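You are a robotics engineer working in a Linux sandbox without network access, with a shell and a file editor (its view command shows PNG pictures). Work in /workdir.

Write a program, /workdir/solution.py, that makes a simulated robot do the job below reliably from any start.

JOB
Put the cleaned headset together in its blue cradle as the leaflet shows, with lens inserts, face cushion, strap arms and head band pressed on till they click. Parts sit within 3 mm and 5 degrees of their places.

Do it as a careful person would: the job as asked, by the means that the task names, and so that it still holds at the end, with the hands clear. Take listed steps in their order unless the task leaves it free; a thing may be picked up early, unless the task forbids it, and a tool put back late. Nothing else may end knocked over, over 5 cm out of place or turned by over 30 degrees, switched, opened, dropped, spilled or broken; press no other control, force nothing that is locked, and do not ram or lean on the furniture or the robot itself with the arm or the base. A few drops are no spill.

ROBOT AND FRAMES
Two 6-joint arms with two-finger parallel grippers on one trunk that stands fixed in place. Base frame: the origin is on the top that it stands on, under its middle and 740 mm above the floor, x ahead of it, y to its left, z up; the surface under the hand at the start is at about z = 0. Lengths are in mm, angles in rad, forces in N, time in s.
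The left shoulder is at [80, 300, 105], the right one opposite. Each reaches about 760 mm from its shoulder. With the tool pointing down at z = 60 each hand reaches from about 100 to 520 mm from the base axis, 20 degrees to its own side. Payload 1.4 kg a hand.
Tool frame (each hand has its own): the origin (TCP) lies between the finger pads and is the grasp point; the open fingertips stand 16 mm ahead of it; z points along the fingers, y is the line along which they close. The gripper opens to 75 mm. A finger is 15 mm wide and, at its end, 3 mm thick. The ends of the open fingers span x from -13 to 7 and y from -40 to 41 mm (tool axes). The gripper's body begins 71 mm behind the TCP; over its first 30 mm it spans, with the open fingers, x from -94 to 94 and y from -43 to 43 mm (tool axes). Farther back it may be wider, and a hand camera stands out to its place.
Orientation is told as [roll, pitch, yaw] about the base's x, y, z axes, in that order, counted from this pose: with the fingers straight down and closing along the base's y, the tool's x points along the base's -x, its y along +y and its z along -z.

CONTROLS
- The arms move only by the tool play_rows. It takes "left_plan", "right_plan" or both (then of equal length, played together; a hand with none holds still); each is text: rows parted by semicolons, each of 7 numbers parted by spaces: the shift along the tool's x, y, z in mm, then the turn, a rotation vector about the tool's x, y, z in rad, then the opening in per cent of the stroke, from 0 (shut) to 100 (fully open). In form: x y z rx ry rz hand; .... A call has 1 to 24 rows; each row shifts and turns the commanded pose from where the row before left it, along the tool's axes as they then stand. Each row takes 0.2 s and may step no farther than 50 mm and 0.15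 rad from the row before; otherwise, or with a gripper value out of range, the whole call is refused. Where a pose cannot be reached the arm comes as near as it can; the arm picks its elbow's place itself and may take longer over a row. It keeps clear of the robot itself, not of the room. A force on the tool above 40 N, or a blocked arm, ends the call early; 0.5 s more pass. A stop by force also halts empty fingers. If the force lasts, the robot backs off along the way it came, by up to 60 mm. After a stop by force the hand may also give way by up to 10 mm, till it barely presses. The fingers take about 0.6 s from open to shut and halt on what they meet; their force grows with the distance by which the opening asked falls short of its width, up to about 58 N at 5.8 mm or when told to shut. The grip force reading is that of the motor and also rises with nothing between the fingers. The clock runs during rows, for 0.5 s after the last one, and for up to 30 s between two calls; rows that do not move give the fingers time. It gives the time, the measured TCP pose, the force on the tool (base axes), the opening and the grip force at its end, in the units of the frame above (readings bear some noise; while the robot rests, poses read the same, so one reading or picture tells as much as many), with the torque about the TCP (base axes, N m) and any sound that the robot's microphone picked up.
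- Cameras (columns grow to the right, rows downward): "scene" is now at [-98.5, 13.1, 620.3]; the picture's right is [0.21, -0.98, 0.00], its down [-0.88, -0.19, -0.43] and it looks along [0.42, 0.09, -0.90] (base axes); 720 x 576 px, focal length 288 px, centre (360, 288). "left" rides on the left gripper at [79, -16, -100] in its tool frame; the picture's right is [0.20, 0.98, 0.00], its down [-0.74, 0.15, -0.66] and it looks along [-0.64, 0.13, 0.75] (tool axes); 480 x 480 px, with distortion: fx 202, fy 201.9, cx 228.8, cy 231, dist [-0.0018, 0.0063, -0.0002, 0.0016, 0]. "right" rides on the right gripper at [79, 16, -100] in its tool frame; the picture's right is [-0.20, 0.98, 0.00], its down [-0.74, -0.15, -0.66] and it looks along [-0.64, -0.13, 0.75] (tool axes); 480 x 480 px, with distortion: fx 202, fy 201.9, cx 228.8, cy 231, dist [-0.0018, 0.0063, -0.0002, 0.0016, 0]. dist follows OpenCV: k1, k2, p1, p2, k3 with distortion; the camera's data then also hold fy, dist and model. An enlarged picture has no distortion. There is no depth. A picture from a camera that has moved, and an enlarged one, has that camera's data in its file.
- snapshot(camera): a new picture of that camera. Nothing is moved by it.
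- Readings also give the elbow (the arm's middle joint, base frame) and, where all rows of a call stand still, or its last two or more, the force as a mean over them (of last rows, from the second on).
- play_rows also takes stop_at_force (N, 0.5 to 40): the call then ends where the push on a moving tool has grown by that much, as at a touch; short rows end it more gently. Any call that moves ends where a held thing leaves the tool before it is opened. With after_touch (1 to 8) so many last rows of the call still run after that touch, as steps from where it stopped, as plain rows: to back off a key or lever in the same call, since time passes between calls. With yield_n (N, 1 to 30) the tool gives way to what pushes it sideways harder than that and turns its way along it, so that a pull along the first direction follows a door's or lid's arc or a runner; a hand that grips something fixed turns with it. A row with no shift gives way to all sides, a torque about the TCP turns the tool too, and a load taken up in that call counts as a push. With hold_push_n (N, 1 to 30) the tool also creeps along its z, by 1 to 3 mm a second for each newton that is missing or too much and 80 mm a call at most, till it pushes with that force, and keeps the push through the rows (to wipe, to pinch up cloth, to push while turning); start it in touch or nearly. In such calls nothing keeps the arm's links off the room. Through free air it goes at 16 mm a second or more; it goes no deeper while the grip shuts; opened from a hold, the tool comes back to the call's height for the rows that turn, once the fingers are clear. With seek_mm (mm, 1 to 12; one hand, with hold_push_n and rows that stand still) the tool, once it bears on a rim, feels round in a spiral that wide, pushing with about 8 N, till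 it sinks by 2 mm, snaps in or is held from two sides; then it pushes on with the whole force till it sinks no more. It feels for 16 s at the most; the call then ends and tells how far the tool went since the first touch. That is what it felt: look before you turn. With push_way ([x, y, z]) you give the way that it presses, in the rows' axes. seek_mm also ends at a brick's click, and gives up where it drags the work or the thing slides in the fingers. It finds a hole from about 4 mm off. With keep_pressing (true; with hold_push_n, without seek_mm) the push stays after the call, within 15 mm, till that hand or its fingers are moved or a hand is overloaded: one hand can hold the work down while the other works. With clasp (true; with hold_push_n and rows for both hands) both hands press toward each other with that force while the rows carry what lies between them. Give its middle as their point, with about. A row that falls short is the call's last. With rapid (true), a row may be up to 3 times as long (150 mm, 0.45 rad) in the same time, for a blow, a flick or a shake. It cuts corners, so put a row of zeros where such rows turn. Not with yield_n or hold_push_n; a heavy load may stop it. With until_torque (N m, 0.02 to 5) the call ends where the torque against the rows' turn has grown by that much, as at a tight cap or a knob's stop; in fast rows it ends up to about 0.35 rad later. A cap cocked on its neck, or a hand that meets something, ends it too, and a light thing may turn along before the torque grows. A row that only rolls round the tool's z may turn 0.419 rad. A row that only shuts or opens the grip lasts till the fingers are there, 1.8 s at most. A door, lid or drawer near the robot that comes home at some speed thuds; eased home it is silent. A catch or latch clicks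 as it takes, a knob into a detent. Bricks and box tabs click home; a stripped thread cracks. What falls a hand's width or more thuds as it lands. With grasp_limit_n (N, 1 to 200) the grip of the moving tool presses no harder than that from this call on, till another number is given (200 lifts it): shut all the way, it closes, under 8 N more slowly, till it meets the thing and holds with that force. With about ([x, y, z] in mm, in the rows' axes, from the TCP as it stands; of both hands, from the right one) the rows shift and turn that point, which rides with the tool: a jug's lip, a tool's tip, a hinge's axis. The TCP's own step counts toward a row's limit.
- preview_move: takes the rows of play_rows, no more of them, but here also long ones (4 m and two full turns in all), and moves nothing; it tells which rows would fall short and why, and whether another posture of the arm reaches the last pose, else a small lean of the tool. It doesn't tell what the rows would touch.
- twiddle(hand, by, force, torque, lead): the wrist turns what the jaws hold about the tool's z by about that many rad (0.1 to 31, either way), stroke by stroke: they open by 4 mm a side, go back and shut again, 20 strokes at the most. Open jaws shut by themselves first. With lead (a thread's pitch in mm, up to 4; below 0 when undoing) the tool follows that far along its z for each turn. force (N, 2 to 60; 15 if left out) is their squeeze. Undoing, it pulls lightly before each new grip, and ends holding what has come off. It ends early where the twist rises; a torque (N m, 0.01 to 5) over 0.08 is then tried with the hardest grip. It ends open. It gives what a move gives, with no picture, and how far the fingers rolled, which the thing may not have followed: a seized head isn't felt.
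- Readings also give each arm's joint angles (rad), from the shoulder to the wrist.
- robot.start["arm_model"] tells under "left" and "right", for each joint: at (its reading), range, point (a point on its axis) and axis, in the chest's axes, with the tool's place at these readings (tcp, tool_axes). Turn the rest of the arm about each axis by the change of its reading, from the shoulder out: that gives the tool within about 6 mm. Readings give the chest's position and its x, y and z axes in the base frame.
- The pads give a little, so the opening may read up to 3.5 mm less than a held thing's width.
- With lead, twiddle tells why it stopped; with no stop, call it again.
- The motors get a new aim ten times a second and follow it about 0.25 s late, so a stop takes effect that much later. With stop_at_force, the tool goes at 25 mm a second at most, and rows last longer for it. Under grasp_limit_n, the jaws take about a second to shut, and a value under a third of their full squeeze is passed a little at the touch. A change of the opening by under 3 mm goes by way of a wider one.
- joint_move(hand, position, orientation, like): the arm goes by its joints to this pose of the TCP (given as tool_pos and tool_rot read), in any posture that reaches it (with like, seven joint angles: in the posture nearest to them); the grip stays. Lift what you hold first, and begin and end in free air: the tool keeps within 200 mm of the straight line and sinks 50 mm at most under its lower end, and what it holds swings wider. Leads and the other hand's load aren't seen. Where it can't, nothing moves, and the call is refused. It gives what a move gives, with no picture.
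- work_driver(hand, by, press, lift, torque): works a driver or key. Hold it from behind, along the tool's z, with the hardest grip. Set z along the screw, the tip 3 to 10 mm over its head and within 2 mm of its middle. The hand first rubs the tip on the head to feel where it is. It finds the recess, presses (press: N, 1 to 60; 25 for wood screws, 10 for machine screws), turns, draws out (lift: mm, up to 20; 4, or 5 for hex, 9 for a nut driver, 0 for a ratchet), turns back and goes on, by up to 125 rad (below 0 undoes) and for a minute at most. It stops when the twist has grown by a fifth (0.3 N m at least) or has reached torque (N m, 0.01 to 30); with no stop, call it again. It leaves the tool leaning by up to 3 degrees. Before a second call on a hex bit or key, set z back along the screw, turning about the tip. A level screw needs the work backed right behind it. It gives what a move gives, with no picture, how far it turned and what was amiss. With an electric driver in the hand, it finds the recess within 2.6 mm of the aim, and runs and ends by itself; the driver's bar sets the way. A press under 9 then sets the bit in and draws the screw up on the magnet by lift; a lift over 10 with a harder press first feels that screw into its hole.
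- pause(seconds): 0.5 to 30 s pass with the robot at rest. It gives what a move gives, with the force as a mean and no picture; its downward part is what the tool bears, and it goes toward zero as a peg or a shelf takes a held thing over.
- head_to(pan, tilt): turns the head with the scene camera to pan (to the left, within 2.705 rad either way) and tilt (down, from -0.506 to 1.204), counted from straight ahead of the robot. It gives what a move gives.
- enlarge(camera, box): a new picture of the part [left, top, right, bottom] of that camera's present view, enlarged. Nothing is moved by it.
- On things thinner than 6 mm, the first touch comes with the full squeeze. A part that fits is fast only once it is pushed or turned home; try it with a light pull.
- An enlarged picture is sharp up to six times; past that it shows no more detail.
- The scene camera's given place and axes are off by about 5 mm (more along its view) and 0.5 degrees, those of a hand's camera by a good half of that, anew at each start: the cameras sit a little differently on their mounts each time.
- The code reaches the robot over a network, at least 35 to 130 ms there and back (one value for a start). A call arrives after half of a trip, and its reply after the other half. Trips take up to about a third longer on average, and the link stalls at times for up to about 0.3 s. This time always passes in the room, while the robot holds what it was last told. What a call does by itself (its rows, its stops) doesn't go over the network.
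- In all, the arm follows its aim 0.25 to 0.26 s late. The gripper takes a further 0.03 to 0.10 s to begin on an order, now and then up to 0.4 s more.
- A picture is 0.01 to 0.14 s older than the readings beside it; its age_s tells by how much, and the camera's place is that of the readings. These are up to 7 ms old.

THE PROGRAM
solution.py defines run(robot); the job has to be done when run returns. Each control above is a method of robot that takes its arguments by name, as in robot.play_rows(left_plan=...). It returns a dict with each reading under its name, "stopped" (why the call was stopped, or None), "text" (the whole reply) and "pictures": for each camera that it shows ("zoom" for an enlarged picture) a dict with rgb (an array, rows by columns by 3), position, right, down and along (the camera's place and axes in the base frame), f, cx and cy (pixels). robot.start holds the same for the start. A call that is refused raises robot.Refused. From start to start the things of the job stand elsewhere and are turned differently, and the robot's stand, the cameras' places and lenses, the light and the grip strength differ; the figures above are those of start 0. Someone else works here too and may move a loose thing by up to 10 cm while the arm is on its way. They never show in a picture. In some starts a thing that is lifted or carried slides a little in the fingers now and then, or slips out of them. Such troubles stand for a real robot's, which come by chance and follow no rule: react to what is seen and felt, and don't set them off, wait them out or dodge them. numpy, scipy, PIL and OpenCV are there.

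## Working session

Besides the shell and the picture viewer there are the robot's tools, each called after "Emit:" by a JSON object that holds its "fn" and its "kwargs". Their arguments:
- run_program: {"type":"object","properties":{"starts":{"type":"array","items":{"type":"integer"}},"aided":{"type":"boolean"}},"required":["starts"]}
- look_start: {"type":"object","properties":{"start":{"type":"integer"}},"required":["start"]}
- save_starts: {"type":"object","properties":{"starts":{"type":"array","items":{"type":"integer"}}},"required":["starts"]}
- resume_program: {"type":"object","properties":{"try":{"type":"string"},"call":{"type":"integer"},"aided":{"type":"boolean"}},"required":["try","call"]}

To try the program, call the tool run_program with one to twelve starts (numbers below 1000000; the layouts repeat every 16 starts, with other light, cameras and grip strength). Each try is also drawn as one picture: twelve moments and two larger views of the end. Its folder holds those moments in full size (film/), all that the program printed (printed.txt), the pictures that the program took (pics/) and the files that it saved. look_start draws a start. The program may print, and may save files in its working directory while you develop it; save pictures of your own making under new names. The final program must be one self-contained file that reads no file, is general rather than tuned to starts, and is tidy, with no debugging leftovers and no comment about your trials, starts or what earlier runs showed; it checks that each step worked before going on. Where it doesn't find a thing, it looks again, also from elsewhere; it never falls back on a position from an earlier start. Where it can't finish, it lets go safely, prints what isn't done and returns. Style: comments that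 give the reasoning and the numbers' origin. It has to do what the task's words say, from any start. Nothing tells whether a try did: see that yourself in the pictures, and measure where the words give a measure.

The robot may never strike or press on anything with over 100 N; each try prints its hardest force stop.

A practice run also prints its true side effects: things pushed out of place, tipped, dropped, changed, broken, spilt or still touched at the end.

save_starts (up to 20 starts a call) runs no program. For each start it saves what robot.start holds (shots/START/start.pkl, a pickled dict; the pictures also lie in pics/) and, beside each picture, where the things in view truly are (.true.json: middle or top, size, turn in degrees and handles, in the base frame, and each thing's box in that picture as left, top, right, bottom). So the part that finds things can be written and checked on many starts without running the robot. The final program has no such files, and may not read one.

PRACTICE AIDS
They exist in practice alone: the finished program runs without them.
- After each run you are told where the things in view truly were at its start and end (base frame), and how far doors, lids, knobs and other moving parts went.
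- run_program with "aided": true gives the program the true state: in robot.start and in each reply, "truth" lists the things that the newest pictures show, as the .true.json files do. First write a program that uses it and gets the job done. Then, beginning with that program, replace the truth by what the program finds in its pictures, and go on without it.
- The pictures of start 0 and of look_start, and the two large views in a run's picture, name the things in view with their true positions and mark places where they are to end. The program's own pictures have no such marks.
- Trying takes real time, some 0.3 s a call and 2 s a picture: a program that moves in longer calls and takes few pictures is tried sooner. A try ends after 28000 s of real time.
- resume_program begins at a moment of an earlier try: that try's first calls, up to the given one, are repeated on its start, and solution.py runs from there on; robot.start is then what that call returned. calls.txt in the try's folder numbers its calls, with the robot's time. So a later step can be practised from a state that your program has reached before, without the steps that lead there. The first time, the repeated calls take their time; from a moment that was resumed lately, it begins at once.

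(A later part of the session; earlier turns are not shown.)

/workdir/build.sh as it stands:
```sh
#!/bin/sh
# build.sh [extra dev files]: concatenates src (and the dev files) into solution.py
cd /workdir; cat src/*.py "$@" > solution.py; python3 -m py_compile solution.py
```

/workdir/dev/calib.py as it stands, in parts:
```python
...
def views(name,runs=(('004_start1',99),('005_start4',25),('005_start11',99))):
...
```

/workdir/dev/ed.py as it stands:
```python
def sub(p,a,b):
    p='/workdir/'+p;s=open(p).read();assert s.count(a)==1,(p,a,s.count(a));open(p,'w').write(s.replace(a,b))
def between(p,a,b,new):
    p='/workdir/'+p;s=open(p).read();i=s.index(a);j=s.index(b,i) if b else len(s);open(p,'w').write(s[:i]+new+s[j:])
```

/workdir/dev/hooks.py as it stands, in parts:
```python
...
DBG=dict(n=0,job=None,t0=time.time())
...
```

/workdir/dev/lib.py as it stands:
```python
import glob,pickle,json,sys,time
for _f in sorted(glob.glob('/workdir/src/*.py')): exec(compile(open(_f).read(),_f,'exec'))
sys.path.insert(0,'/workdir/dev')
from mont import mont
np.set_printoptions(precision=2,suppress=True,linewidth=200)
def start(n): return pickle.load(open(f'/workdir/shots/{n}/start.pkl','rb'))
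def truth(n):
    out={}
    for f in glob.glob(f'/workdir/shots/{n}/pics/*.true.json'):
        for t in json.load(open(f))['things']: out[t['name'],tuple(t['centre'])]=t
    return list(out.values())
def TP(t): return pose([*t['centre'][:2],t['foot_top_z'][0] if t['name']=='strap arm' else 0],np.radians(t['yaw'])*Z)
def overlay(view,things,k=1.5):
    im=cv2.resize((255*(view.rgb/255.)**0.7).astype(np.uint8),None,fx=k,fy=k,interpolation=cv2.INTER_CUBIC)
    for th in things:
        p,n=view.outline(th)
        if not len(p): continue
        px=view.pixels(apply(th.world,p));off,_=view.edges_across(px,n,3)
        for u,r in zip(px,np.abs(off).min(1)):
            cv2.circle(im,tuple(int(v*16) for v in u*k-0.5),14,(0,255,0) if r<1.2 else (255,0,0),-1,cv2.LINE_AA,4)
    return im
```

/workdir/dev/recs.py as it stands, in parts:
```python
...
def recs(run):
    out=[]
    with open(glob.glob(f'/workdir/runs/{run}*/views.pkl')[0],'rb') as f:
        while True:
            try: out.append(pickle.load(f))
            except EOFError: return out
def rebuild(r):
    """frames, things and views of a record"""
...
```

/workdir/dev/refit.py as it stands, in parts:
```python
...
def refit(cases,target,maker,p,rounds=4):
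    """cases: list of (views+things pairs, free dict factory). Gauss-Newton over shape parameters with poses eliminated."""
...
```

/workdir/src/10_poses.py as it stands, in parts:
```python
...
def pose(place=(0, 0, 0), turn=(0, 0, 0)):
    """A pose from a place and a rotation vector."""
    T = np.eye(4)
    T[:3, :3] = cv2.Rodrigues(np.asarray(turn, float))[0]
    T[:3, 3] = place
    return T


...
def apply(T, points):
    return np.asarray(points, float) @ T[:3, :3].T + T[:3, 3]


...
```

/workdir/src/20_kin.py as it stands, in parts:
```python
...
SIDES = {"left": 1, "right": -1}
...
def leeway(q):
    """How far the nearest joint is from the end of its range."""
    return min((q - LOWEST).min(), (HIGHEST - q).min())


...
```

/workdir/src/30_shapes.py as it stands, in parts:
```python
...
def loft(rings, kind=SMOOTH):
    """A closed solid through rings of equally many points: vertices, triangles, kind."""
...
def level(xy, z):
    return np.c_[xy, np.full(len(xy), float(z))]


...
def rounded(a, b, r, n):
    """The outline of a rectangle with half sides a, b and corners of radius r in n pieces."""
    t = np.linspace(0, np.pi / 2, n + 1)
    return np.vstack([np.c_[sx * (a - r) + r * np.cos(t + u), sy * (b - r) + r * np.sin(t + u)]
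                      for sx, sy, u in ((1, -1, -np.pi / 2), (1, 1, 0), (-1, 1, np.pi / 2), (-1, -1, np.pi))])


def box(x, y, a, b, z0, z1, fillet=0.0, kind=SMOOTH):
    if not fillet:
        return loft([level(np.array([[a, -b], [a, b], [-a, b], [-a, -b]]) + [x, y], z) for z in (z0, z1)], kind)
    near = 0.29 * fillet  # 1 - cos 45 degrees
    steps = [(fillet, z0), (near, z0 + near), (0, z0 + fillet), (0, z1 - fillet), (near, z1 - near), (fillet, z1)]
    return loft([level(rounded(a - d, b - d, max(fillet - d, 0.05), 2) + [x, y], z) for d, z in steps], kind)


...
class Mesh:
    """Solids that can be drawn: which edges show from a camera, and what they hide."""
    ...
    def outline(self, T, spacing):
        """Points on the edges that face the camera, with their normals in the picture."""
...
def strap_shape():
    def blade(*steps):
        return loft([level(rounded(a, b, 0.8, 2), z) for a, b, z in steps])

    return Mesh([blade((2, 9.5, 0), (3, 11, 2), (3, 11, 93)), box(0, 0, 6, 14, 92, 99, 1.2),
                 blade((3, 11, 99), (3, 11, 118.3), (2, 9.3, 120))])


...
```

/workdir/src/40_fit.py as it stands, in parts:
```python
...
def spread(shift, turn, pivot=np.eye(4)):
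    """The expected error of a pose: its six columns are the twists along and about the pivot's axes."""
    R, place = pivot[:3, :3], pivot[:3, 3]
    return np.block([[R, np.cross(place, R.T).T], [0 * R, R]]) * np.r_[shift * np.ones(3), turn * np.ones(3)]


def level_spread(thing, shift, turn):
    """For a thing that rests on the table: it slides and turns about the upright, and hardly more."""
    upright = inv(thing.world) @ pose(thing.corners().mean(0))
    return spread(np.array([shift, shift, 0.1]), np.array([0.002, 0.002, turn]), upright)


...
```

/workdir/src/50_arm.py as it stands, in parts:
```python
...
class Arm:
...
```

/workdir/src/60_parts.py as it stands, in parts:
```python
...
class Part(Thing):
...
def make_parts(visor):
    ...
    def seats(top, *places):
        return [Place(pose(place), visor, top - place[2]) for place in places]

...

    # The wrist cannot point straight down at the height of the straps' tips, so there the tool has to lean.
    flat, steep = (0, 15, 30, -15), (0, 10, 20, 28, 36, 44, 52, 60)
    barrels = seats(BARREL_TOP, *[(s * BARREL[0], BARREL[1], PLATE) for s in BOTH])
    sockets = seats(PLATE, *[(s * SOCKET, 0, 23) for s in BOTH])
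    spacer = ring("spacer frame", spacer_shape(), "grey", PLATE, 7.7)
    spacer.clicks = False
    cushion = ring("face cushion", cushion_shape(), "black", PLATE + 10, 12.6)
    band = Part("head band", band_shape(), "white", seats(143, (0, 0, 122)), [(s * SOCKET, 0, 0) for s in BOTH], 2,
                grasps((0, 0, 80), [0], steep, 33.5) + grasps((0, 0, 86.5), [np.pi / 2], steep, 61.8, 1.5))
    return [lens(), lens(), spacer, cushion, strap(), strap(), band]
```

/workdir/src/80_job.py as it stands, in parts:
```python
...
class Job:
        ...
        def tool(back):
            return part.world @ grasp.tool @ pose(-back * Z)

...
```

View /workdir/runs/014_start10/film.png

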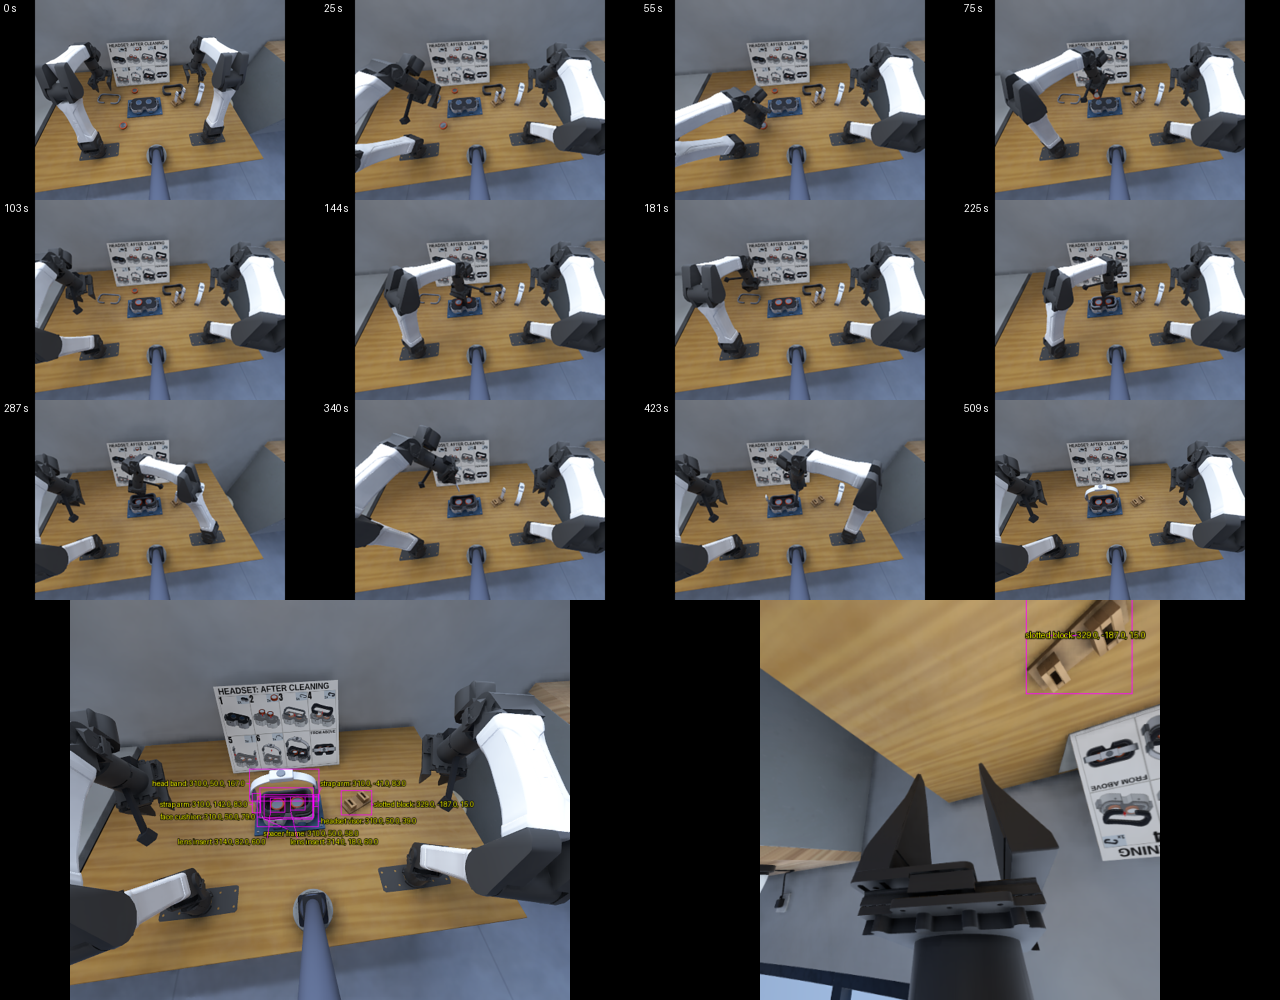

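```bash
cd /workdir; grep -v confirm runs/014_start10/log.txt | cut -c1-190 | tail -75; grep "zoom keys" runs/014_start10/log.txt
```

```text
   miss 0.4 20.0 F [5.5, -5.3, 1.9]
   lowered to [0.2 0.5 0.5] clicks 0
  sight [63, 64]  4 cra93/95 vis82/78 ins96/89 ins98/81 fra85/92 | [-0.6 -0.6 -1.4 -0.2  0.2  0.3] [ 0.1 -0.1  0.  -0.1 -0.   0. ]
   miss 0.8 1.9 F [-1.1, 0.4, 3.1]
 fit_on  off [-0.3 -0.4  1.6  0.3  0.2 -0.3] F [-1.1, 0.4, 3.1] clicks 0 t 228.1
   miss 0.8 1.9 F [-1.1, 0.4, 3.1]
   miss 1.0 -0.2 F [-1.0, 0.8, 6.1]
 press  off [ 1.  -0.1 -0.3  0.3  0.1 -0.3] F [-1.0, 0.8, 6.1] clicks 0 t 231.4
== face cushion [ 435.2 -171.2  -88. ] right w 12.6 lean 15 seat [309.1  48.1  63.1 -89.6] t 245.4 real 208
  sight [69]  1 cra94 vis0 cus89 fra0 ins0 ins0 blo87 | [17.5 -0.7  4.9 -0.1 -0.8  0.6] 
  sight [70]  1 cra94 vis0 cus84 blo87 | [-0.8 -0.1  0.8  0.2 -0.4 -0. ] 
  sight [71]  1 cra100 vis0 cus84 blo80 | [ 0.2  0.1  0.3 -0.1 -0.  -0. ] 
 held 11.1 off plan [ 0.6 -0.1  0.1 -0.1 -0.1 -0. ]
  feel [72]  3 cus86 | [0. 0. 0. 0. 0. 0.] [ 0.3 -0.1  0.1 -0.3  0.   0. ]
  sight [73]  4 cra89 vis90 fra87 ins74 ins94 cus82 | [-4.4  4.1  3.9 -0.1  0.3 -0.6] [-0. -0.  0.  0. -0.  0.]
  sight [74]  4 cra88 vis73 fra86 ins91 ins84 cus82 | [-0.2 -0.1 -0.   0.1  0.4  0. ] [-0.  -0.   0.   0.  -0.1  0. ]
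  sight [75, 76]  5 cra95/96 vis81/73 ins79/76 ins80/76 fra79/94 cus75/97 | [ 0.4 -0.1  0.7  0.1  0.1  0. ] [ 0.1  0.5 -0.2  0.7 -0.2  0.3]
   miss 1.4 9.9 F [2.8, 2.9, 3.1]
  sight [77, 78]  4 cra92/96 vis76/73 ins84/77 ins80/75 fra77/95 cus75/96 | [ 0.2  0.2 -0.1 -0.   0.   0. ] [ 0.  -0.1 -0.  -0.  -0.   0. ]
   miss 0.4 10.1 F [-7.1, -8.4, -4.9]
  >> 292.6 heard snap
   lowered to [-0.5 -0.2  1.3] clicks 1
 fit_on  off [ 0.3 -0.5  1.2  0.1 -0.2  0.1] F [7.2, 9.5, 5.1] clicks 1 t 292.6
 press  off [ 0.3 -0.5  1.2  0.1 -0.2  0.1] F [7.2, 9.5, 5.1] clicks 1 t 292.6
== strap arm [ 315.1 -164.   -63.9] left w 22 lean 36 seat [308.4 139.7  23.3 -89.7] t 307.5 real 258
  sight [82]  1 ban79 arm84 arm91 blo85 | [ 3.9 -0.   1.9  0.   0.9  0.2] 
  sight [83]  1 ban93 arm83 arm89 blo83 | [-0.5 -0.4 -0.3  0.  -0.1  0.1] 
  sight [84]  1 ban87 arm85 arm91 blo84 | [ 0.2  0.4 -0.1  0.   0.1  0. ] 
 held 26.6 off plan [-4.2  0.2 -2.  -0.2 -0.4 -0.1]
  feel [85]  3 arm85 | [0. 0. 0. 0. 0. 0.] [-0.9 -0.1  1.1 -0.   2.3  0.2]
  sight [86]  2 cra81 vis85 ban84 arm0 cus90 fra95 ins93 ins94 blo0 arm89 | [-0.8 -2.2  3.   0.3  0.2  0.2] [-0. -0. -0.  0.  0. -0.]
  sight [87]  3 cra84 vis83 ban87 arm0 cus76 fra99 ins0 ins0 blo0 arm97 | [-0.4  0.5 -0.6 -0.  -0.1 -0. ] [-0.4  0.   0.8 -0.1 -2.1  0.2]
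  sight [88]  2 cra88 vis77 ban0 arm0 cus85 fra85 ins0 ins0 blo0 arm93 | [ 0.9  2.  -1.6 -0.3 -0.1 -0.4] [ 0. -0. -0.  0. -0. -0.]
  sight [89, 90]  4 cra88/96 vis77/79 ins0/79 ins0/90 fra98/96 cus84/94 arm94/95 | [ 0.3 -0.3  0.2  0.   0.1  0.1] [ 1.2 -0.1 -1.8 -0.1 -0.7  0. ]
   miss 0.6 33.2 F [0.7, 0.8, -0.1]
   lowered to [-0.   1.3  0.4] clicks 0
  sight [91, 92]  3 cra93/95 vis81/75 ins0/78 ins0/85 fra87/96 cus85/95 arm96/100 | [-0.7 -0.5  0.6  0.1 -0.1  0.2] [-0.1  0.1  0.1 -0.   0.  -0. ]
   miss 0.3 0.2 F [6.5, -1.0, 4.0]
 fit_on  off [ 0.1 -0.2  0.2  0.  -0.2  0.1] F [6.5, -1.0, 4.0] clicks 0 t 369.5
  >> 373.8 heard snap
 press  off [-1.5 -0.6 -1.8 -0.   0.1  0.2] F [3.9, -2.9, 10.0] clicks 1 t 373.8
== strap arm [ 339.4 -213.6  -64.1] right w 6 lean 28 seat [309.8 -43.3  23.  -89.5] t 384.4 real 314
  sight [95]  1 arm91 blo83 | [ 1.5 -5.9 -4.3  0.2 -0.   0.2] 
  sight [96]  1 arm91 blo79 | [ 0.6  0.8  1.  -0.2 -0.   0.1] 
  sight [97]  1 arm92 blo79 | [ 0.5 -0.2  0.5 -0.   0.   0. ] 
 held 5.2 off plan [ 0.7  0.3 -0.   0.   0.2 -0.1]
  feel [98]  2 arm98 | [0. 0. 0. 0. 0. 0.] [ 0.2 -0.5  0.1 -0.3 -0.8  0.2]
  sight [99]  2 cra95 vis95 arm79 cus84 fra0 ins91 ins94 blo82 arm92 | [ 3.5  2.5  0.   0.2 -0.3 -0.3] [-0. -0. -0.  0.  0. -0.]
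  sight [100]  2 cra97 vis90 arm66 cus94 fra95 ins91 ins93 blo81 arm94 | [-0.7  0.6  0.3 -0.   0.  -0. ] [ 0. -0. -0.  0.  0. -0.]
  sight [101]  2 cra100 vis80 arm0 cus91 fra89 ins92 ins91 blo86 arm97 | [-0.3 -0.4  1.   0.1  0.2  0.1] [ 0.  -0.  -0.   0.1  0.  -0. ]
  sight [102, 103]  3 cra100/95 vis78/76 ins91/89 ins92/96 fra87/96 cus91/95 arm0/96 arm94/0 | [-0.2  0.2  0.3 -0.1  0.  -0.1] [-0.   0.1  0.   0.1  0.  -0.1]
   miss 0.5 33.0 F [-0.4, -1.7, -0.6]
   lowered to [0.1 0.6 0.2] clicks 0
  sight [104, 105]  3 cra82/96 vis74/80 ins93/88 ins96/90 fra86/94 cus92/96 arm0/94 arm98/0 | [-0.8 -0.6  1.   0.1  0.2  0.3] [-0.   0.   0.   0.1  0.  -0. ]
   miss 0.7 -0.3 F [4.9, 5.8, 4.9]
 fit_on  off [ 0.3  0.6 -0.3 -0.3 -0.1 -0.3] F [4.9, 5.8, 4.9] clicks 0 t 429.0
  >> 431.9 heard snap
 press  off [ 0.3  1.  -2.  -0.2 -0.1 -0.3] F [4.4, 4.9, 7.0] clicks 1 t 431.9
== head band [ 370.  -351.5  -26.6] right w 33.5 lean 44 seat [308.7  48.2 122.1 -89.4] t 445.1 real 362
  sight [107]  1 ban98 | [ 0.8 -3.8 -0.7  0.3 -0.1 -0.3] 
  sight [108]  1 ban95 | [ 0.3 -0.   0.6 -0.3  0.2  0.3] 
  sight [109]  1 ban92 | [ 0.1  0.6  0.2  0.   0.  -0. ] 
 held 33.3 off plan [ 0.2  0.7 -1.1  0.1 -0.4  0.2]
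  feel [110]  2 ban93 | [0. 0. 0. 0. 0. 0.] [-0.8 -0.6  0.3 -0.4 -0.2  0. ]
  sight [111]  2 cra0 vis0 arm80 cus93 fra0 ins0 ban91 | [ 0.2 -1.9  0.3  0.7 -0.3 -0.2] [-0. -0. -0. -0.  0. -0.]
  sight [112]  2 cra0 vis0 arm80 cus93 fra0 ins93 ban93 | [ 0.   0.4 -0.1  0.   0.  -0.1] [ 0. -0. -0.  0.  0.  0.]
  sight [113, 114]  4 cra0/94 vis0/73 ins88/78 ins0/80 fra0/97 cus96/96 arm0/94 arm0/95 ban91/92 | [-0.3 -0.3 -0.1 -0.1  0.  -0. ] [-0.9  0.3 -0.2  0.1  0.3 -0.1]
   miss 1.0 27.0 F [-4.5, -3.4, -4.6]
  sight [115, 116]  3 cra0/94 vis0/74 ins93/80 ins0/79 fra0/95 cus92/95 arm0/96 arm0/95 ban92/90 | [-0.4  0.5  0.2 -0.1 -0.   0. ] [ 0.   0.   0.3 -0.  -0.1 -0.1]
   miss 0.9 26.5 F [-0.5, -0.4, -0.1]
  >> 496.0 heard snap
   lowered to [ 0.7 -0.  -1. ] clicks 1
 fit_on  off [ 0.  -0.5 -1.   0.2 -0.1 -0.1] F [5.8, 6.0, 5.9] clicks 1 t 496.0
 press  off [ 0.  -0.5 -1.   0.2 -0.1 -0.1] F [5.8, 6.0, 5.9] clicks 1 t 496.0
The headset is together.
zoom keys ['stopped', 'text', '1.01 times; it has an f, cx and cy of its own', 'pictures']
```

```bash
cd /workdir
cat > /tmp/a.py <<'E'
exec(open('/workdir/dev/refit.py').read())
def maker(a=3,b=11,ca=6,cb=14,z0=92,z1=99,ta=2,tb=9.5,tz=2,ua=2,ub=9.3,uz=118.3,top=120):
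    def blade(*steps):
        return loft([level(rounded(a, b, 0.8, 2), z) for a, b, z in steps])
    return Mesh([blade((ta, tb, 0), (a, b, tz), (a, b, z0+1)), box(0, 0, ca, cb, z0, z1, 1.2), blade((a, b, z1), (a, b, uz), (ua, ub, top))])
cases=[]
for run,ns in (('014',(82,84,89,91,95,97,102,104,113,115)),('013',(105,116,135))):
    R={r['n']:r for r in recs(run)}
    for n in ns:
        F,V=rebuild(R[n])
        tools=[F[s] for s in SIDES if V[0].camera.parent is F[s]]
        for k in ('p4','p5'):
            T=F[k]
            if not any(len(v.outline(T)[0])>60 for v in V) or k not in R[n]['known']: continue
            pairs=[(v,t) for v in V for t in v.fitted if t is T or t.name in('cradle','rack','visor','face cushion')]
            if not any(t is T for v,t in pairs): continue
            seated=T.parent is F['visor']
            if seated: T.local=pose([np.sign(T.local[0,3])*91.5,0,23])
            def free(T=T,F=F,tools=tools,seated=seated):
                return {tools[0]:spread(1,.004),F['head']:spread(.5,.001),T:spread(.1,.002) if seated else spread(1,.02) if T.parent else spread(np.array([1,1,.1]),.02),F['rack']:level_spread(F['rack'],1,.02)}
            cases.append((pairs,free,T))
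print(len(cases))
refit(cases,None,maker,dict(a=3,b=11,ca=6,cb=14,z0=92,z1=99,ta=2,tb=9.5,tz=2,ua=2,ub=9.3,uz=118.3,top=120),4)
print([ (t['size'],t['foot_top_z']) for t in truth(10) if 'strap' in t['name'] or 'band' in t['name']])
E
python3 /tmp/a.py
```

```text
20
0.927 {'a': np.float64(3.02), 'b': np.float64(11.09), 'ca': np.float64(5.88), 'cb': np.float64(13.91), 'z0': np.float64(91.63), 'z1': np.float64(98.74), 'ta': np.float64(2.16), 'tb': np.float64(9.22), 'tz': np.float64(2.48), 'ua': np.float64(3.61), 'ub': np.float64(9.47), 'uz': np.float64(118.16), 'top': np.float64(119.25)}
0.916 {'a': np.float64(2.99), 'b': np.float64(11.12), 'ca': np.float64(5.86), 'cb': np.float64(13.89), 'z0': np.float64(91.58), 'z1': np.float64(98.7), 'ta': np.float64(2.15), 'tb': np.float64(8.99), 'tz': np.float64(2.77), 'ua': np.float64(3.25), 'ub': np.float64(9.53), 'uz': np.float64(117.93), 'top': np.float64(119.25)}
0.931 {'a': np.float64(2.99), 'b': np.float64(11.15), 'ca': np.float64(5.86), 'cb': np.float64(13.89), 'z0': np.float64(91.56), 'z1': np.float64(98.69), 'ta': np.float64(2.18), 'tb': np.float64(8.95), 'tz': np.float64(2.91), 'ua': np.float64(3.15), 'ub': np.float64(9.5), 'uz': np.float64(117.87), 'top': np.float64(119.21)}
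0.93 {'a': np.float64(2.99), 'b': np.float64(11.16), 'ca': np.float64(5.87), 'cb': np.float64(13.9), 'z0': np.float64(91.54), 'z1': np.float64(98.67), 'ta': np.float64(2.21), 'tb': np.float64(9.01), 'tz': np.float64(3.0), 'ua': np.float64(3.15), 'ub': np.float64(9.54), 'uz': np.float64(117.84), 'top': np.float64(119.14)}
[([12.0, 28.0, 120.0], [8.0, 128.0]), ([12.0, 28.0, 120.0], [8.0, 128.0]), ([196.0, 34.0, 92.0], [0.0, 92.0])]
```

```bash
cd /workdir && python3 - <<'E'
exec(open('/workdir/dev/ed.py').read())
sub('src/30_shapes.py','''    return Mesh([blade((2, 9.5, 0), (3, 11, 2), (3, 11, 93)), box(0, 0, 6, 14, 92, 99, 1.2),
                 blade((3, 11, 99), (3, 11, 118.3), (2, 9.3, 120))])''','''    return Mesh([blade((2.1, 9, 0), (3, 11.1, 3), (3, 11.1, 92.5)), box(0, 0, 5.9, 13.9, 91.5, 98.6, 1.2),
                 blade((3, 11.1, 98.6), (3, 11.1, 117.5), (2.2, 9.3, 119.7))])''')
sub('src/60_parts.py','seats(143, (0, 0, 122))','seats(143, (0, 0, 121.5))')
E
cat >> dev/hooks.py <<'E'
_trim=Arm.trim
def trim(self,T,points,within,tries=6):
    r=_trim(self,T,points,within,tries)
    if not r: print('   trim left',(apply(self.tool.local,points)-apply(T,points)).ravel(),'leeway %.2f'%leeway(self.q-self.bias))
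    return r
Arm.trim=trim
E
./build.sh dev/hooks.py
```

```text
(no output)
```

Emit:
{"fn": "run_program", "kwargs": {"starts": [16,17,18,19,20,21]}}

```text
start 16: the program ran to its end; ended at 1222 s after 947 calls; force stops 0; side effects: none; picture: runs/015_start16/film.png
truly, at the start (base frame, mm): spacer frame middle [132.0, 483.0, 5.0], turned -82.0 degrees; lens insert middle [431.0, 120.0, 7.0], turned 28.0 degrees; strap arm middle [171.0, 19.0, 68.0], turned -74.0 degrees; lens insert middle [443.0, 390.0, 7.0], turned -99.0 degrees; strap arm middle [186.0, -35.0, 68.0], turned -74.0 degrees; face cushion middle [417.0, -82.0, 16.0], turned -87.0 degrees; head band middle [452.0, -280.0, 46.0], turned 147.0 degrees; headset visor middle [310.0, 150.0, 39.0], turned -90.0 degrees; leaflet middle [596.0, 79.0, 133.0], turned -84.0 degrees; slotted block middle [179.0, -8.0, 15.0], turned -74.0 degrees
truly, at the end (base frame, mm): spacer frame middle [310.0, 150.0, 58.0], turned -90.0 degrees; lens insert middle [314.0, 182.0, 60.0], turned 91.0 degrees; strap arm middle [309.0, 241.0, 83.0], turned 90.0 degrees; lens insert middle [314.0, 118.0, 60.0], turned 101.0 degrees; strap arm middle [310.0, 59.0, 83.0], turned -89.0 degrees; face cushion middle [310.0, 150.0, 79.0], turned -90.0 degrees; head band middle [504.0, -284.0, 16.0], turned 148.0 degrees; headset visor middle [310.0, 150.0, 39.0], turned -90.0 degrees; slotted block middle [179.0, -10.0, 15.0], turned -74.0 degrees; leaflet middle [596.0, 79.0, 133.0], turned -84.0 degrees
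right arm: stopped in row 14 (right hand): the held thing left the tool; the commanded pose is now the measure
not found: head band
not found: head band
not found: head band
not found: head band
not found: head band
not found: head band
not found: head band
not found: head band
not found: head band
the head band will not go on, and the later parts must wait for it
Not fitted: head band | t 1222.1 real 1075

start 17: the program ran to its end; ended at 535 s after 325 calls; force stops 0; side effects: none; picture: runs/015_start17/film.png
truly, at the start (base frame, mm): spacer frame middle [411.0, 316.0, 5.0], turned 29.0 degrees; lens insert middle [162.0, 84.0, 7.0], turned -31.0 degrees; strap arm middle [229.0, -105.0, 68.0], turned -96.0 degrees; lens insert middle [453.0, 78.0, 7.0], turned -104.0 degrees; strap arm middle [223.0, -161.0, 68.0], turned -96.0 degrees; face cushion middle [363.0, -153.0, 16.0], turned 176.0 degrees; head band middle [365.0, -351.0, 46.0], turned -16.0 degrees; slotted block middle [226.0, -133.0, 15.0], turned -96.0 degrees; headset visor middle [310.0, 50.0, 39.0], turned -90.0 degrees; leaflet middle [619.0, 50.0, 133.0], turned -90.0 degrees
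truly, at the end (base frame, mm): spacer frame middle [309.0, 50.0, 58.0], turned -90.0 degrees; lens insert middle [314.0, 82.0, 60.0], turned 137.0 degrees; strap arm middle [310.0, -41.0, 83.0], turned -90.0 degrees; lens insert middle [314.0, 18.0, 60.0], turned 29.0 degrees; strap arm middle [310.0, 141.0, 83.0], turned -90.0 degrees; face cushion middle [310.0, 50.0, 79.0], turned -90.0 degrees; head band middle [310.0, 50.0, 167.0], turned 90.0 degrees; slotted block middle [226.0, -133.0, 15.0], turned -96.0 degrees; headset visor middle [310.0, 50.0, 39.0], turned -90.0 degrees
the lens insert is not seen where it should be
The headset is together. | t 534.7 real 452

start 18: the program ran to its end; ended at 524 s after 304 calls; force stops 0; side effects: none; picture: runs/015_start18/film.png
truly, at the start (base frame, mm): spacer frame middle [416.0, 542.0, 5.0], turned 115.0 degrees; lens insert middle [227.0, 297.0, 7.0], turned 149.0 degrees; strap arm middle [288.0, -64.0, 68.0], turned -93.0 degrees; lens insert middle [386.0, 397.0, 7.0], turned 97.0 degrees; strap arm middle [285.0, -120.0, 68.0], turned -93.0 degrees; face cushion middle [392.0, -130.0, 16.0], turned -90.0 degrees; head band middle [93.0, 147.0, 46.0], turned 34.0 degrees; headset visor middle [310.0, 150.0, 39.0], turned -90.0 degrees; leaflet middle [566.0, 171.0, 133.0], turned -91.0 degrees; slotted block middle [287.0, -92.0, 15.0], turned -93.0 degrees
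truly, at the end (base frame, mm): spacer frame middle [310.0, 150.0, 58.0], turned -90.0 degrees; lens insert middle [314.0, 182.0, 60.0], turned 130.0 degrees; strap arm middle [310.0, 241.0, 83.0], turned -90.0 degrees; lens insert middle [314.0, 118.0, 60.0], turned 130.0 degrees; strap arm middle [310.0, 59.0, 83.0], turned -90.0 degrees; face cushion middle [310.0, 150.0, 79.0], turned -90.0 degrees; head band middle [310.0, 150.0, 167.0], turned 90.0 degrees; headset visor middle [310.0, 150.0, 39.0], turned -90.0 degrees; slotted block middle [287.0, -93.0, 15.0], turned -93.0 degrees; leaflet middle [566.0, 171.0, 133.0], turned -91.0 degrees
The headset is together. | t 523.8 real 434

start 19: the program ran to its end; ended at 527 s after 329 calls; force stops 0; side effects: none; picture: runs/015_start19/film.png
truly, at the start (base frame, mm): spacer frame middle [401.0, 264.0, 5.0], turned -5.0 degrees; lens insert middle [138.0, 7.0, 7.0], turned -5.0 degrees; strap arm middle [184.0, -175.0, 68.0], turned -76.0 degrees; lens insert middle [241.0, 143.0, 7.0], turned -136.0 degrees; strap arm middle [198.0, -229.0, 68.0], turned -76.0 degrees; face cushion middle [453.0, -195.0, 16.0], turned -81.0 degrees; head band middle [262.0, -351.0, 46.0], turned -162.0 degrees; slotted block middle [191.0, -202.0, 15.0], turned -76.0 degrees; headset visor middle [310.0, -50.0, 39.0], turned -90.0 degrees; leaflet middle [619.0, -50.0, 133.0], turned -90.0 degrees
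truly, at the end (base frame, mm): spacer frame middle [310.0, -50.0, 58.0], turned -90.0 degrees; lens insert middle [314.0, -82.0, 60.0], turned -45.0 degrees; strap arm middle [310.0, 41.0, 83.0], turned -90.0 degrees; lens insert middle [314.0, -18.0, 60.0], turned -10.0 degrees; strap arm middle [310.0, -141.0, 83.0], turned -90.0 degrees; face cushion middle [310.0, -50.0, 79.0], turned -90.0 degrees; head band middle [310.0, -50.0, 167.0], turned -90.0 degrees; slotted block middle [192.0, -202.0, 15.0], turned -75.0 degrees; headset visor middle [310.0, -50.0, 39.0], turned -90.0 degrees
the lens insert did not slip on
the face cushion is not seen where it should be
The headset is together. | t 527.4 real 443

start 20: the program ran to its end; ended at 486 s after 300 calls; force stops 0; side effects: none; picture: runs/015_start20/film.png
truly, at the start (base frame, mm): spacer frame middle [418.0, 375.0, 5.0], turned -84.0 degrees; lens insert middle [438.0, 115.0, 7.0], turned 38.0 degrees; strap arm middle [243.0, -67.0, 68.0], turned -116.0 degrees; lens insert middle [242.0, 304.0, 7.0], turned -98.0 degrees; strap arm middle [218.0, -117.0, 68.0], turned -116.0 degrees; face cushion middle [405.0, -128.0, 16.0], turned -75.0 degrees; head band middle [396.0, -264.0, 46.0], turned -6.0 degrees; headset visor middle [310.0, 100.0, 39.0], turned -90.0 degrees; leaflet middle [607.0, 111.0, 133.0], turned -89.0 degrees; slotted block middle [231.0, -92.0, 15.0], turned -116.0 degrees
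truly, at the end (base frame, mm): spacer frame middle [310.0, 100.0, 58.0], turned -90.0 degrees; lens insert middle [314.0, 132.0, 60.0], turned -35.0 degrees; strap arm middle [310.0, 191.0, 83.0], turned -90.0 degrees; lens insert middle [314.0, 68.0, 60.0], turned -90.0 degrees; strap arm middle [310.0, 9.0, 83.0], turned -90.0 degrees; face cushion middle [310.0, 100.0, 79.0], turned -90.0 degrees; head band middle [310.0, 100.0, 167.0], turned 90.0 degrees; headset visor middle [310.0, 100.0, 39.0], turned -90.0 degrees; slotted block middle [231.0, -93.0, 15.0], turned -117.0 degrees; leaflet middle [607.0, 111.0, 133.0], turned -89.0 degrees
The headset is together. | t 486.3 real 424

start 21: the program ran to its end; ended at 595 s after 377 calls; force stops 0; side effects: none; picture: runs/015_start21/film.png
truly, at the start (base frame, mm): spacer frame middle [180.0, 483.0, 5.0], turned 4.0 degrees; lens insert middle [321.0, 507.0, 7.0], turned 125.0 degrees; strap arm middle [225.0, 42.0, 68.0], turned -54.0 degrees; lens insert middle [400.0, 566.0, 7.0], turned 72.0 degrees; strap arm middle [258.0, -3.0, 68.0], turned -54.0 degrees; face cushion middle [253.0, -205.0, 16.0], turned 30.0 degrees; head band middle [427.0, 8.0, 46.0], turned 73.0 degrees; slotted block middle [242.0, 20.0, 15.0], turned -54.0 degrees; headset visor middle [310.0, 250.0, 39.0], turned -90.0 degrees
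truly, at the end (base frame, mm): spacer frame middle [310.0, 251.0, 58.0], turned -90.0 degrees; lens insert middle [314.0, 218.0, 60.0], turned 110.0 degrees; strap arm middle [310.0, 342.0, 83.0], turned 90.0 degrees; lens insert middle [314.0, 282.0, 60.0], turned 60.0 degrees; strap arm middle [310.0, 159.0, 83.0], turned -90.0 degrees; face cushion middle [310.0, 250.0, 79.0], turned -90.0 degrees; head band middle [310.0, 250.0, 167.0], turned 91.0 degrees; headset visor middle [310.0, 250.0, 39.0], turned -90.0 degrees; leaflet middle [612.0, 320.0, 133.0], turned -90.0 degrees; slotted block middle [243.0, 19.0, 15.0], turned -54.0 degrees
the face cushion is not seen where it should be
The headset is together. | t 594.9 real 497
```

```bash
cd /workdir; grep -A22 "== head band" runs/015_start16/log.txt | cut -c1-250; echo; for s in 17 19 21; do grep -B7 -A14 "^the " runs/015_start$s/log.txt | cut -c1-200; echo; done
```

```text
== head band [ 451.7 -265.9  -32.2] right w 33.5 lean 52 seat [306.1 163.8 121.4 -89.4] t 523.6 real 458
  sight [144]  1 ban98 | [ -2.5 -10.7   2.    0.8   0.9  -0.7] 
  sight [145]  1 ban95 | [-0.5  0.1 -0.1  0.3 -0.1 -0.4] 
  sight [146]  1 ban98 | [-0.3  0.5 -0.4 -0.1  0.6  0.1] 
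 held 33.1 off plan [ 1.5 -0.   0.7 -0.1  0.3 -0.3]
  feel [147]  2 ban97 | [0. 0. 0. 0. 0. 0.] [-0.1  0.2 -0.4  0.  -0.5 -0.1]
  >> 544.6 stopped stopped in row 14 (right hand): the held thing left the tool; the commanded pose is now the measured one
  >> 544.6 heard thud
 fit_on FAIL off [-344.  -154.5   25.1   -1.5  -12.7 -101.8] F [3.4, 1.6, 2.8] clicks 0 t 544.6
right arm: stopped in row 14 (right hand): the held thing left the tool; the commanded pose is now the measured one
 look_round head for ['head band']
  confirm [148] head head band [12] [ 448.  -212.     0.   -19.7] from guess 0
  confirm [149] head head band [25] [-40.  12.   0.   0.] from guess 0
  confirm [150] head head band [4] [ 236.  -400.     0.   159.7] from guess 0
  confirm [151] head head band [4] [ 408.  -196.     0.   163.2] from guess 0
 look_round left for ['head band']
 look_round right for ['head band']
  confirm [152] right head band [1] [ 224.  -404.     0.   131.9] from guess 0
  confirm [153] right head band [14] [ 408. -260.    0.    0.] from guess 0
  confirm [154] right head band [22] [624.  -96.    0.   17.4] from guess 0
  confirm [155] right head band [21] [ 584.  -116.     0.    20.8] from guess 0
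 look_round head for ['head band']
  confirm [156] head head band [23] [-40.  12.   0.   0.] from guess 0

  confirm [17] head strap arm [92] [ 220.7 -164.7    8.   -96.4] from guess 0
  confirm [18] head face cushion [98] [ 361.6 -157.     0.   175.3] from guess 1
  confirm [19] head spacer frame [86] [411.8 311.4   0.   28.6] from guess 1
  confirm [20] head lens insert [93] [160.8  80.4  -0.  146.5] from guess 1
  confirm [21] head lens insert [93] [452.1  73.6  -0.  155.2] from guess 1
== lens insert [160.8  80.4 146.5] right w 46 lean 0 seat [313.1  13.9  53.  -90.2] t 40.8 real 52
  sight [22] FAIL 2 ins0 | [0. 0. 0. 0. 0. 0.] 
the lens insert is not seen where it should be
  confirm [23] head head band [94] [ 362.5 -355.1   -0.   -16.6] from guess 0
  confirm [24] head strap arm [99] [ 226.7 -108.9    8.   -96.1] from guess 0
  confirm [25] head strap arm [95] [ 220.7 -164.6    8.   -96.4] from guess 0
  confirm [26] head face cushion [98] [ 361.6 -157.     0.   175.3] from guess 0
  confirm [27] head spacer frame [87] [411.8 311.5   0.   28.6] from guess 0
  confirm [28] head lens insert [91] [452.1  73.5  -0.  153.2] from guess 0
 look_round head for ['lens insert']
  confirm [29] head lens insert [96] [158.1 154.3  -0.  118.2] from guess 3
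== lens insert [452.1  73.5 153.2] left w 46 lean 0 seat [313.1  13.9  53.  -90.2] t 70.8 real 79
  sight [30]  1 ins98 | [-17.2  -1.4   6.4  -0.5   0.8   0.1] 
  sight [31]  1 ins93 | [ 0.1 -0.6  1.4  0.   0.5 -0.1] 
  sight [32]  1 ins88 | [-0.3  0.1  0.2 -0.2  0.2 -0. ] 
 held 44.5 off plan [ 0.1 -1.4 -0.1  0.2 -0.3 -0.3]
  feel [33]  3 ins76 | [0. 0. 0. 0. 0. 0.] [ 0.9  1.7 -0.4 -0.1 -0.1  0.2]

  sight [45]  3 cra98 vis88 arm0 arm0 cus0 ins0 blo89 ins86 | [ 0.3  1.   0.2 -0.3  0.5  0.2] [ 0. -0. -0.  0. -0. -0.]
  sight [46, 47]  5 cra98/98 vis91/85 ins0/94 ins83/73 | [-0.1 -0.3 -0.3  0.1 -0.1 -0.1] [ 0.   0.  -0.1  0.  -0.  -0. ]
   miss 0.3 11.7 F [-3.8, -1.8, 0.2]
   lowered to [2.5 2.5 7.6] clicks 0
  sight [48, 49]  5 cra97/98 vis90/85 ins0/94 ins86/85 | [-0.2 -0.5  0.9  0.2 -0.1  0. ] [ 0.5  0.1 -0.9  0.2  0.3 -0. ]
   miss 3.5 7.6 F [6.4, 6.5, 3.1]
 fit_on FAIL off [-1.3  3.2  7.6  0.3  0.4  0.1] F [6.4, 6.5, 3.1] clicks 0 t 165.4
the lens insert did not slip on
  feel [50]  3 ins86 | [0. 0. 0. 0. 0. 0.] [-0.5 -0.2  0.9 -0.3 -0.1 -0.1]
  sight [51]  2 cra97 vis95 arm0 arm0 cus100 ins0 blo86 ins88 | [ 0.5 -0.2 -0.4  0.  -0.  -0.1] [-0. -0. -0.  0. -0. -0.]
  sight [52]  3 cra98 vis90 arm0 arm0 cus0 ins0 blo94 ins86 | [-2.7  1.   0.5 -0.1  0.3  0.5] [-0. -0. -0.  0. -0. -0.]
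  sight [53, 54]  5 cra97/99 vis90/84 ins0/94 ins80/95 | [ 0.  -0.   0.1  0.  -0.   0. ] [ 0.1  0.1 -0.1  0.  -0.  -0. ]
   miss 0.2 11.9 F [0.3, 0.5, 3.0]
   lowered to [ 0.1 -0.2 -0.1] clicks 0
  sight [55, 56]  3 cra98/98 vis90/85 ins0/98 ins82/95 | [-0.3  0.4 -0.1  0.   0.  -0. ] [ 0.1  0.  -0.1  0.  -0.  -0. ]
   miss 0.6 0.1 F [1.6, -0.4, 4.4]
 fit_on  off [ 0.4  0.4  0.1 -0.1 -0.1 -0. ] F [1.6, -0.4, 4.4] clicks 0 t 180.2
  >> 182.7 heard snap
 press  off [ 1.   0.1 -1.4 -0.2 -0.3  0.1] F [0.6, 0.1, 9.1] clicks 1 t 182.7
  confirm [57] head head band [95] [ 251.  -351.3   -0.1 -162.6] from guess 0
  confirm [58] head strap arm [90] [ 173.1 -174.4    8.   -76.5] from guess 0
  confirm [59] head strap arm [100] [ 185.9 -227.5    8.   -76.4] from guess 1
--
 press  off [-0.5  0.9  0.7 -0.8  0.5  0.1] F [-4.0, 3.1, 4.5] clicks 0 t 239.0
  confirm [72] head head band [95] [ 251.1 -351.2   -0.1 -162.6] from guess 0
  confirm [73] head strap arm [88] [ 173.4 -174.7    8.   -76.3] from guess 0
  confirm [74] head strap arm [100] [ 185.6 -227.3    7.9  -76.5] from guess 2
  confirm [75] head face cushion [99] [ 443.1 -195.5    0.1  -81.4] from guess 0
== face cushion [ 443.1 -195.5  -81.4] right w 12.6 lean 15 seat [300.5 -49.7  63.1 -90.1] t 253.3 real 230
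  sight [76] FAIL 2 cra40 vis39 cus16 fra0 ins0 ins0 | [0. 0. 0. 0. 0. 0.] 
the face cushion is not seen where it should be
  confirm [77] head head band [96] [ 251.1 -351.2   -0.1 -162.6] from guess 0
  confirm [78] head strap arm [88] [ 173.4 -174.7    8.   -76.4] from guess 0
  confirm [79] head strap arm [100] [ 185.6 -227.4    7.9  -76.5] from guess 0
 look_round head for ['face cushion']
  confirm [80] head face cushion [98, 84] [ 416.3 -263.7    0.   -84.6] from guess 0
== face cushion [ 416.3 -263.7  -84.6] right w 12.6 lean 30 seat [300.5 -49.7  63.1 -90.1] t 272.1 real 243
  sight [81]  1 cra98 vis89 fra0 ins0 ins0 cus91 | [10.4  3.1 -6.7  1.2 -0.5 -0.1] 
  sight [82]  1 cra94 vis88 fra0 ins0 cus86 | [ 0.4 -1.1  0.9  0.5  0.  -0.2] 
  sight [83]  1 cra96 vis0 fra0 ins0 ins0 cus88 | [-0.2  0.6  0.  -0.3  0.   0.1] 
 held 11.0 off plan [ 0.6 -0.2  0.7 -0.1  0.5 -1. ]
  feel [84]  2 cus89 | [0. 0. 0. 0. 0. 0.] [-0.3 -0.1 -0.2 -0.  -0.2  0.4]
  sight [85]  3 cra92 vis88 fra88 ins0 ins0 cus87 | [ 2.7 -0.8 -1.2  0.6  0.3 -0.4] [-0.  0. -0.  0.  0.  0.]
  sight [86]  2 cra95 vis88 fra79 ins0 ins74 cus89 | [ 0.2 -0.4  0.8  0.  -0.1  0.1] [-0.   0.  -0.   0.  -0.   0.1]
  sight [87, 88]  3 cra96/98 vis85/79 ins75/74 ins0/77 fra79/96 cus86/96 | [-0.4  0.6  0.3 -0.1  0.   0.1] [-0.1  0.1  0.2  0.2 -0.   0. ]

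 press  off [-0.4 -0.2  0.1  0.1  0.1  0.1] F [-0.9, -1.6, 5.5] clicks 0 t 264.3
  confirm [80] head head band [96] [ 421.2   15.9   -0.  -107.1] from guess 0
  confirm [81] head strap arm [90] [251.8   3.7   8.  125.8] from guess 0
  confirm [82] head strap arm [89] [218.8  49.    8.  125.8] from guess 0
  confirm [83] head face cushion [96] [ 247.4 -198.    -0.    30.5] from guess 0
== face cushion [ 247.4 -198.    30.5] left w 12.6 lean 15 seat [303.2 257.4  63.  -89.6] t 275.9 real 246
  sight [84] FAIL 2 arm0 cus21 blo0 | [0. 0. 0. 0. 0. 0.] 
the face cushion is not seen where it should be
  confirm [85] head head band [94] [ 421.2   15.9   -0.  -107.1] from guess 0
  confirm [86] head strap arm [90] [251.8   3.7   8.  125.9] from guess 0
  confirm [87] head strap arm [89] [218.8  49.    8.  125.8] from guess 0
 look_round head for ['face cushion']
  confirm [88] head face cushion [83, 97] [ 304.  -229.5    0.    29.4] from guess 2
== face cushion [ 304.  -229.5   29.4] right w 12.6 lean 0 STOP [ 250. -110.    0.    0.] t 300.0 real 261
  sight [89]  1 ban0 cus95 | [ 2.7 -6.4 -0.  -1.4 -0.7  0.4] 
  sight [90]  1 cus92 | [-0.8  0.   1.2 -0.  -0.2 -0. ] 
  sight [91]  1 cus89 | [ 0.5  0.  -0.5 -0.1  0.1  0. ] 
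 held 11.0 off plan [ 0.   0.9  0.1  0.  -0.  -0.3]
  feel [92]  2 cus92 | [0. 0. 0. 0. 0. 0.] [ 0.1 -0.8 -0.6 -0.1  0.   0.3]
   lowered to [-0.1  0.3  2.4] clicks 0
  confirm [93] head head band [95] [ 421.2   15.9   -0.  -107. ] from guess 0
  confirm [94] head strap arm [89] [251.8   3.7   8.  125.8] from guess 0
```

View /workdir/runs/015_start16/film.png

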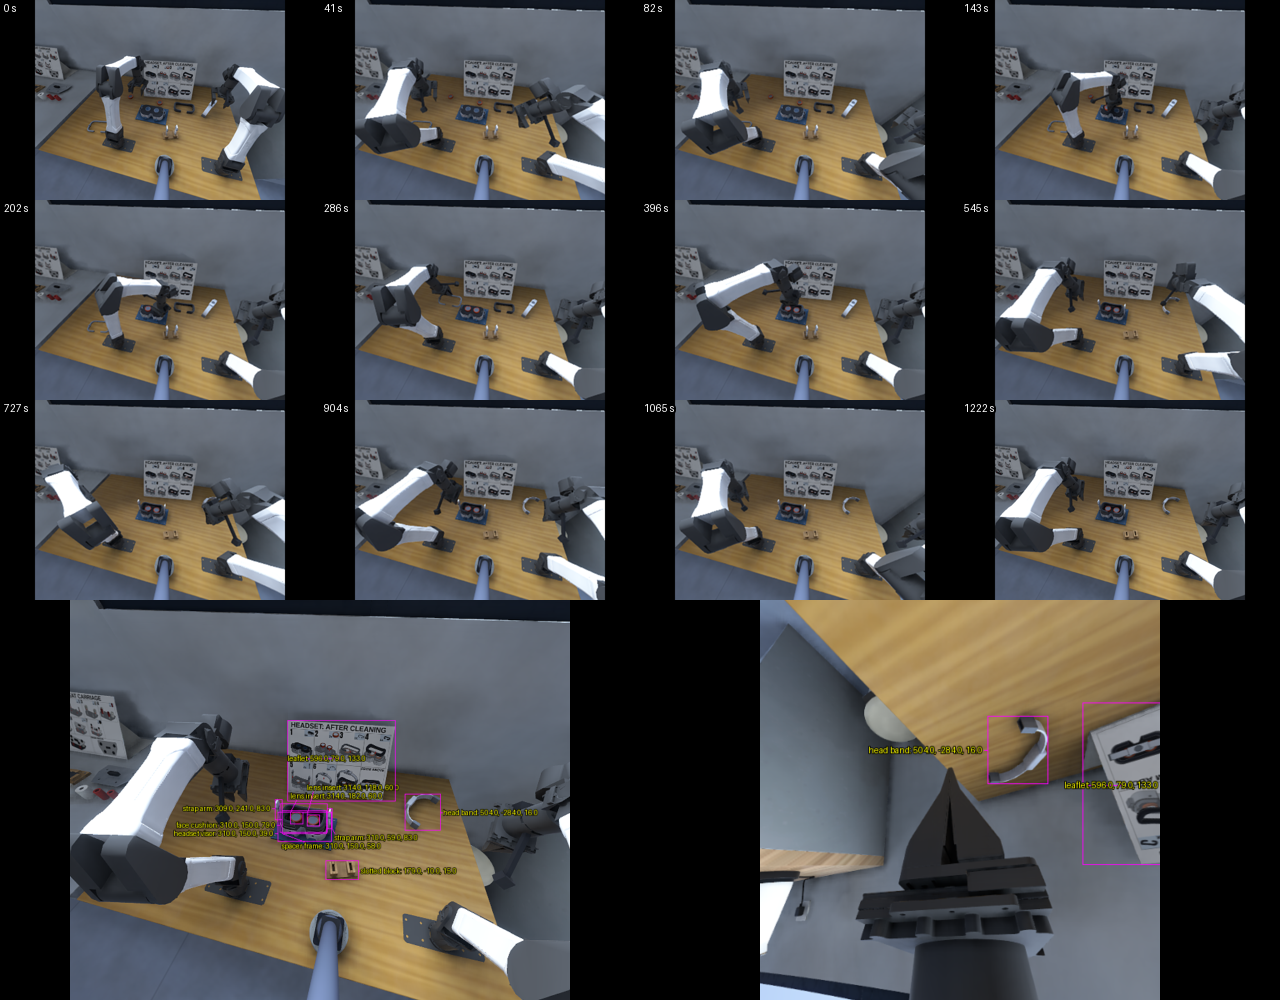

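```bash
cd /workdir && cat >> dev/hooks.py <<'E'
_recover=Job.recover
def recover(self,setback):
    DBG['nf']=DBG.get('nf',0)+('not found' in str(setback))
    if DBG['nf']==1 and 'not found' in str(setback): raise setback
    _recover(self,setback)
Job.recover=recover
E
./build.sh dev/hooks.py
```

```text
(no output)
```

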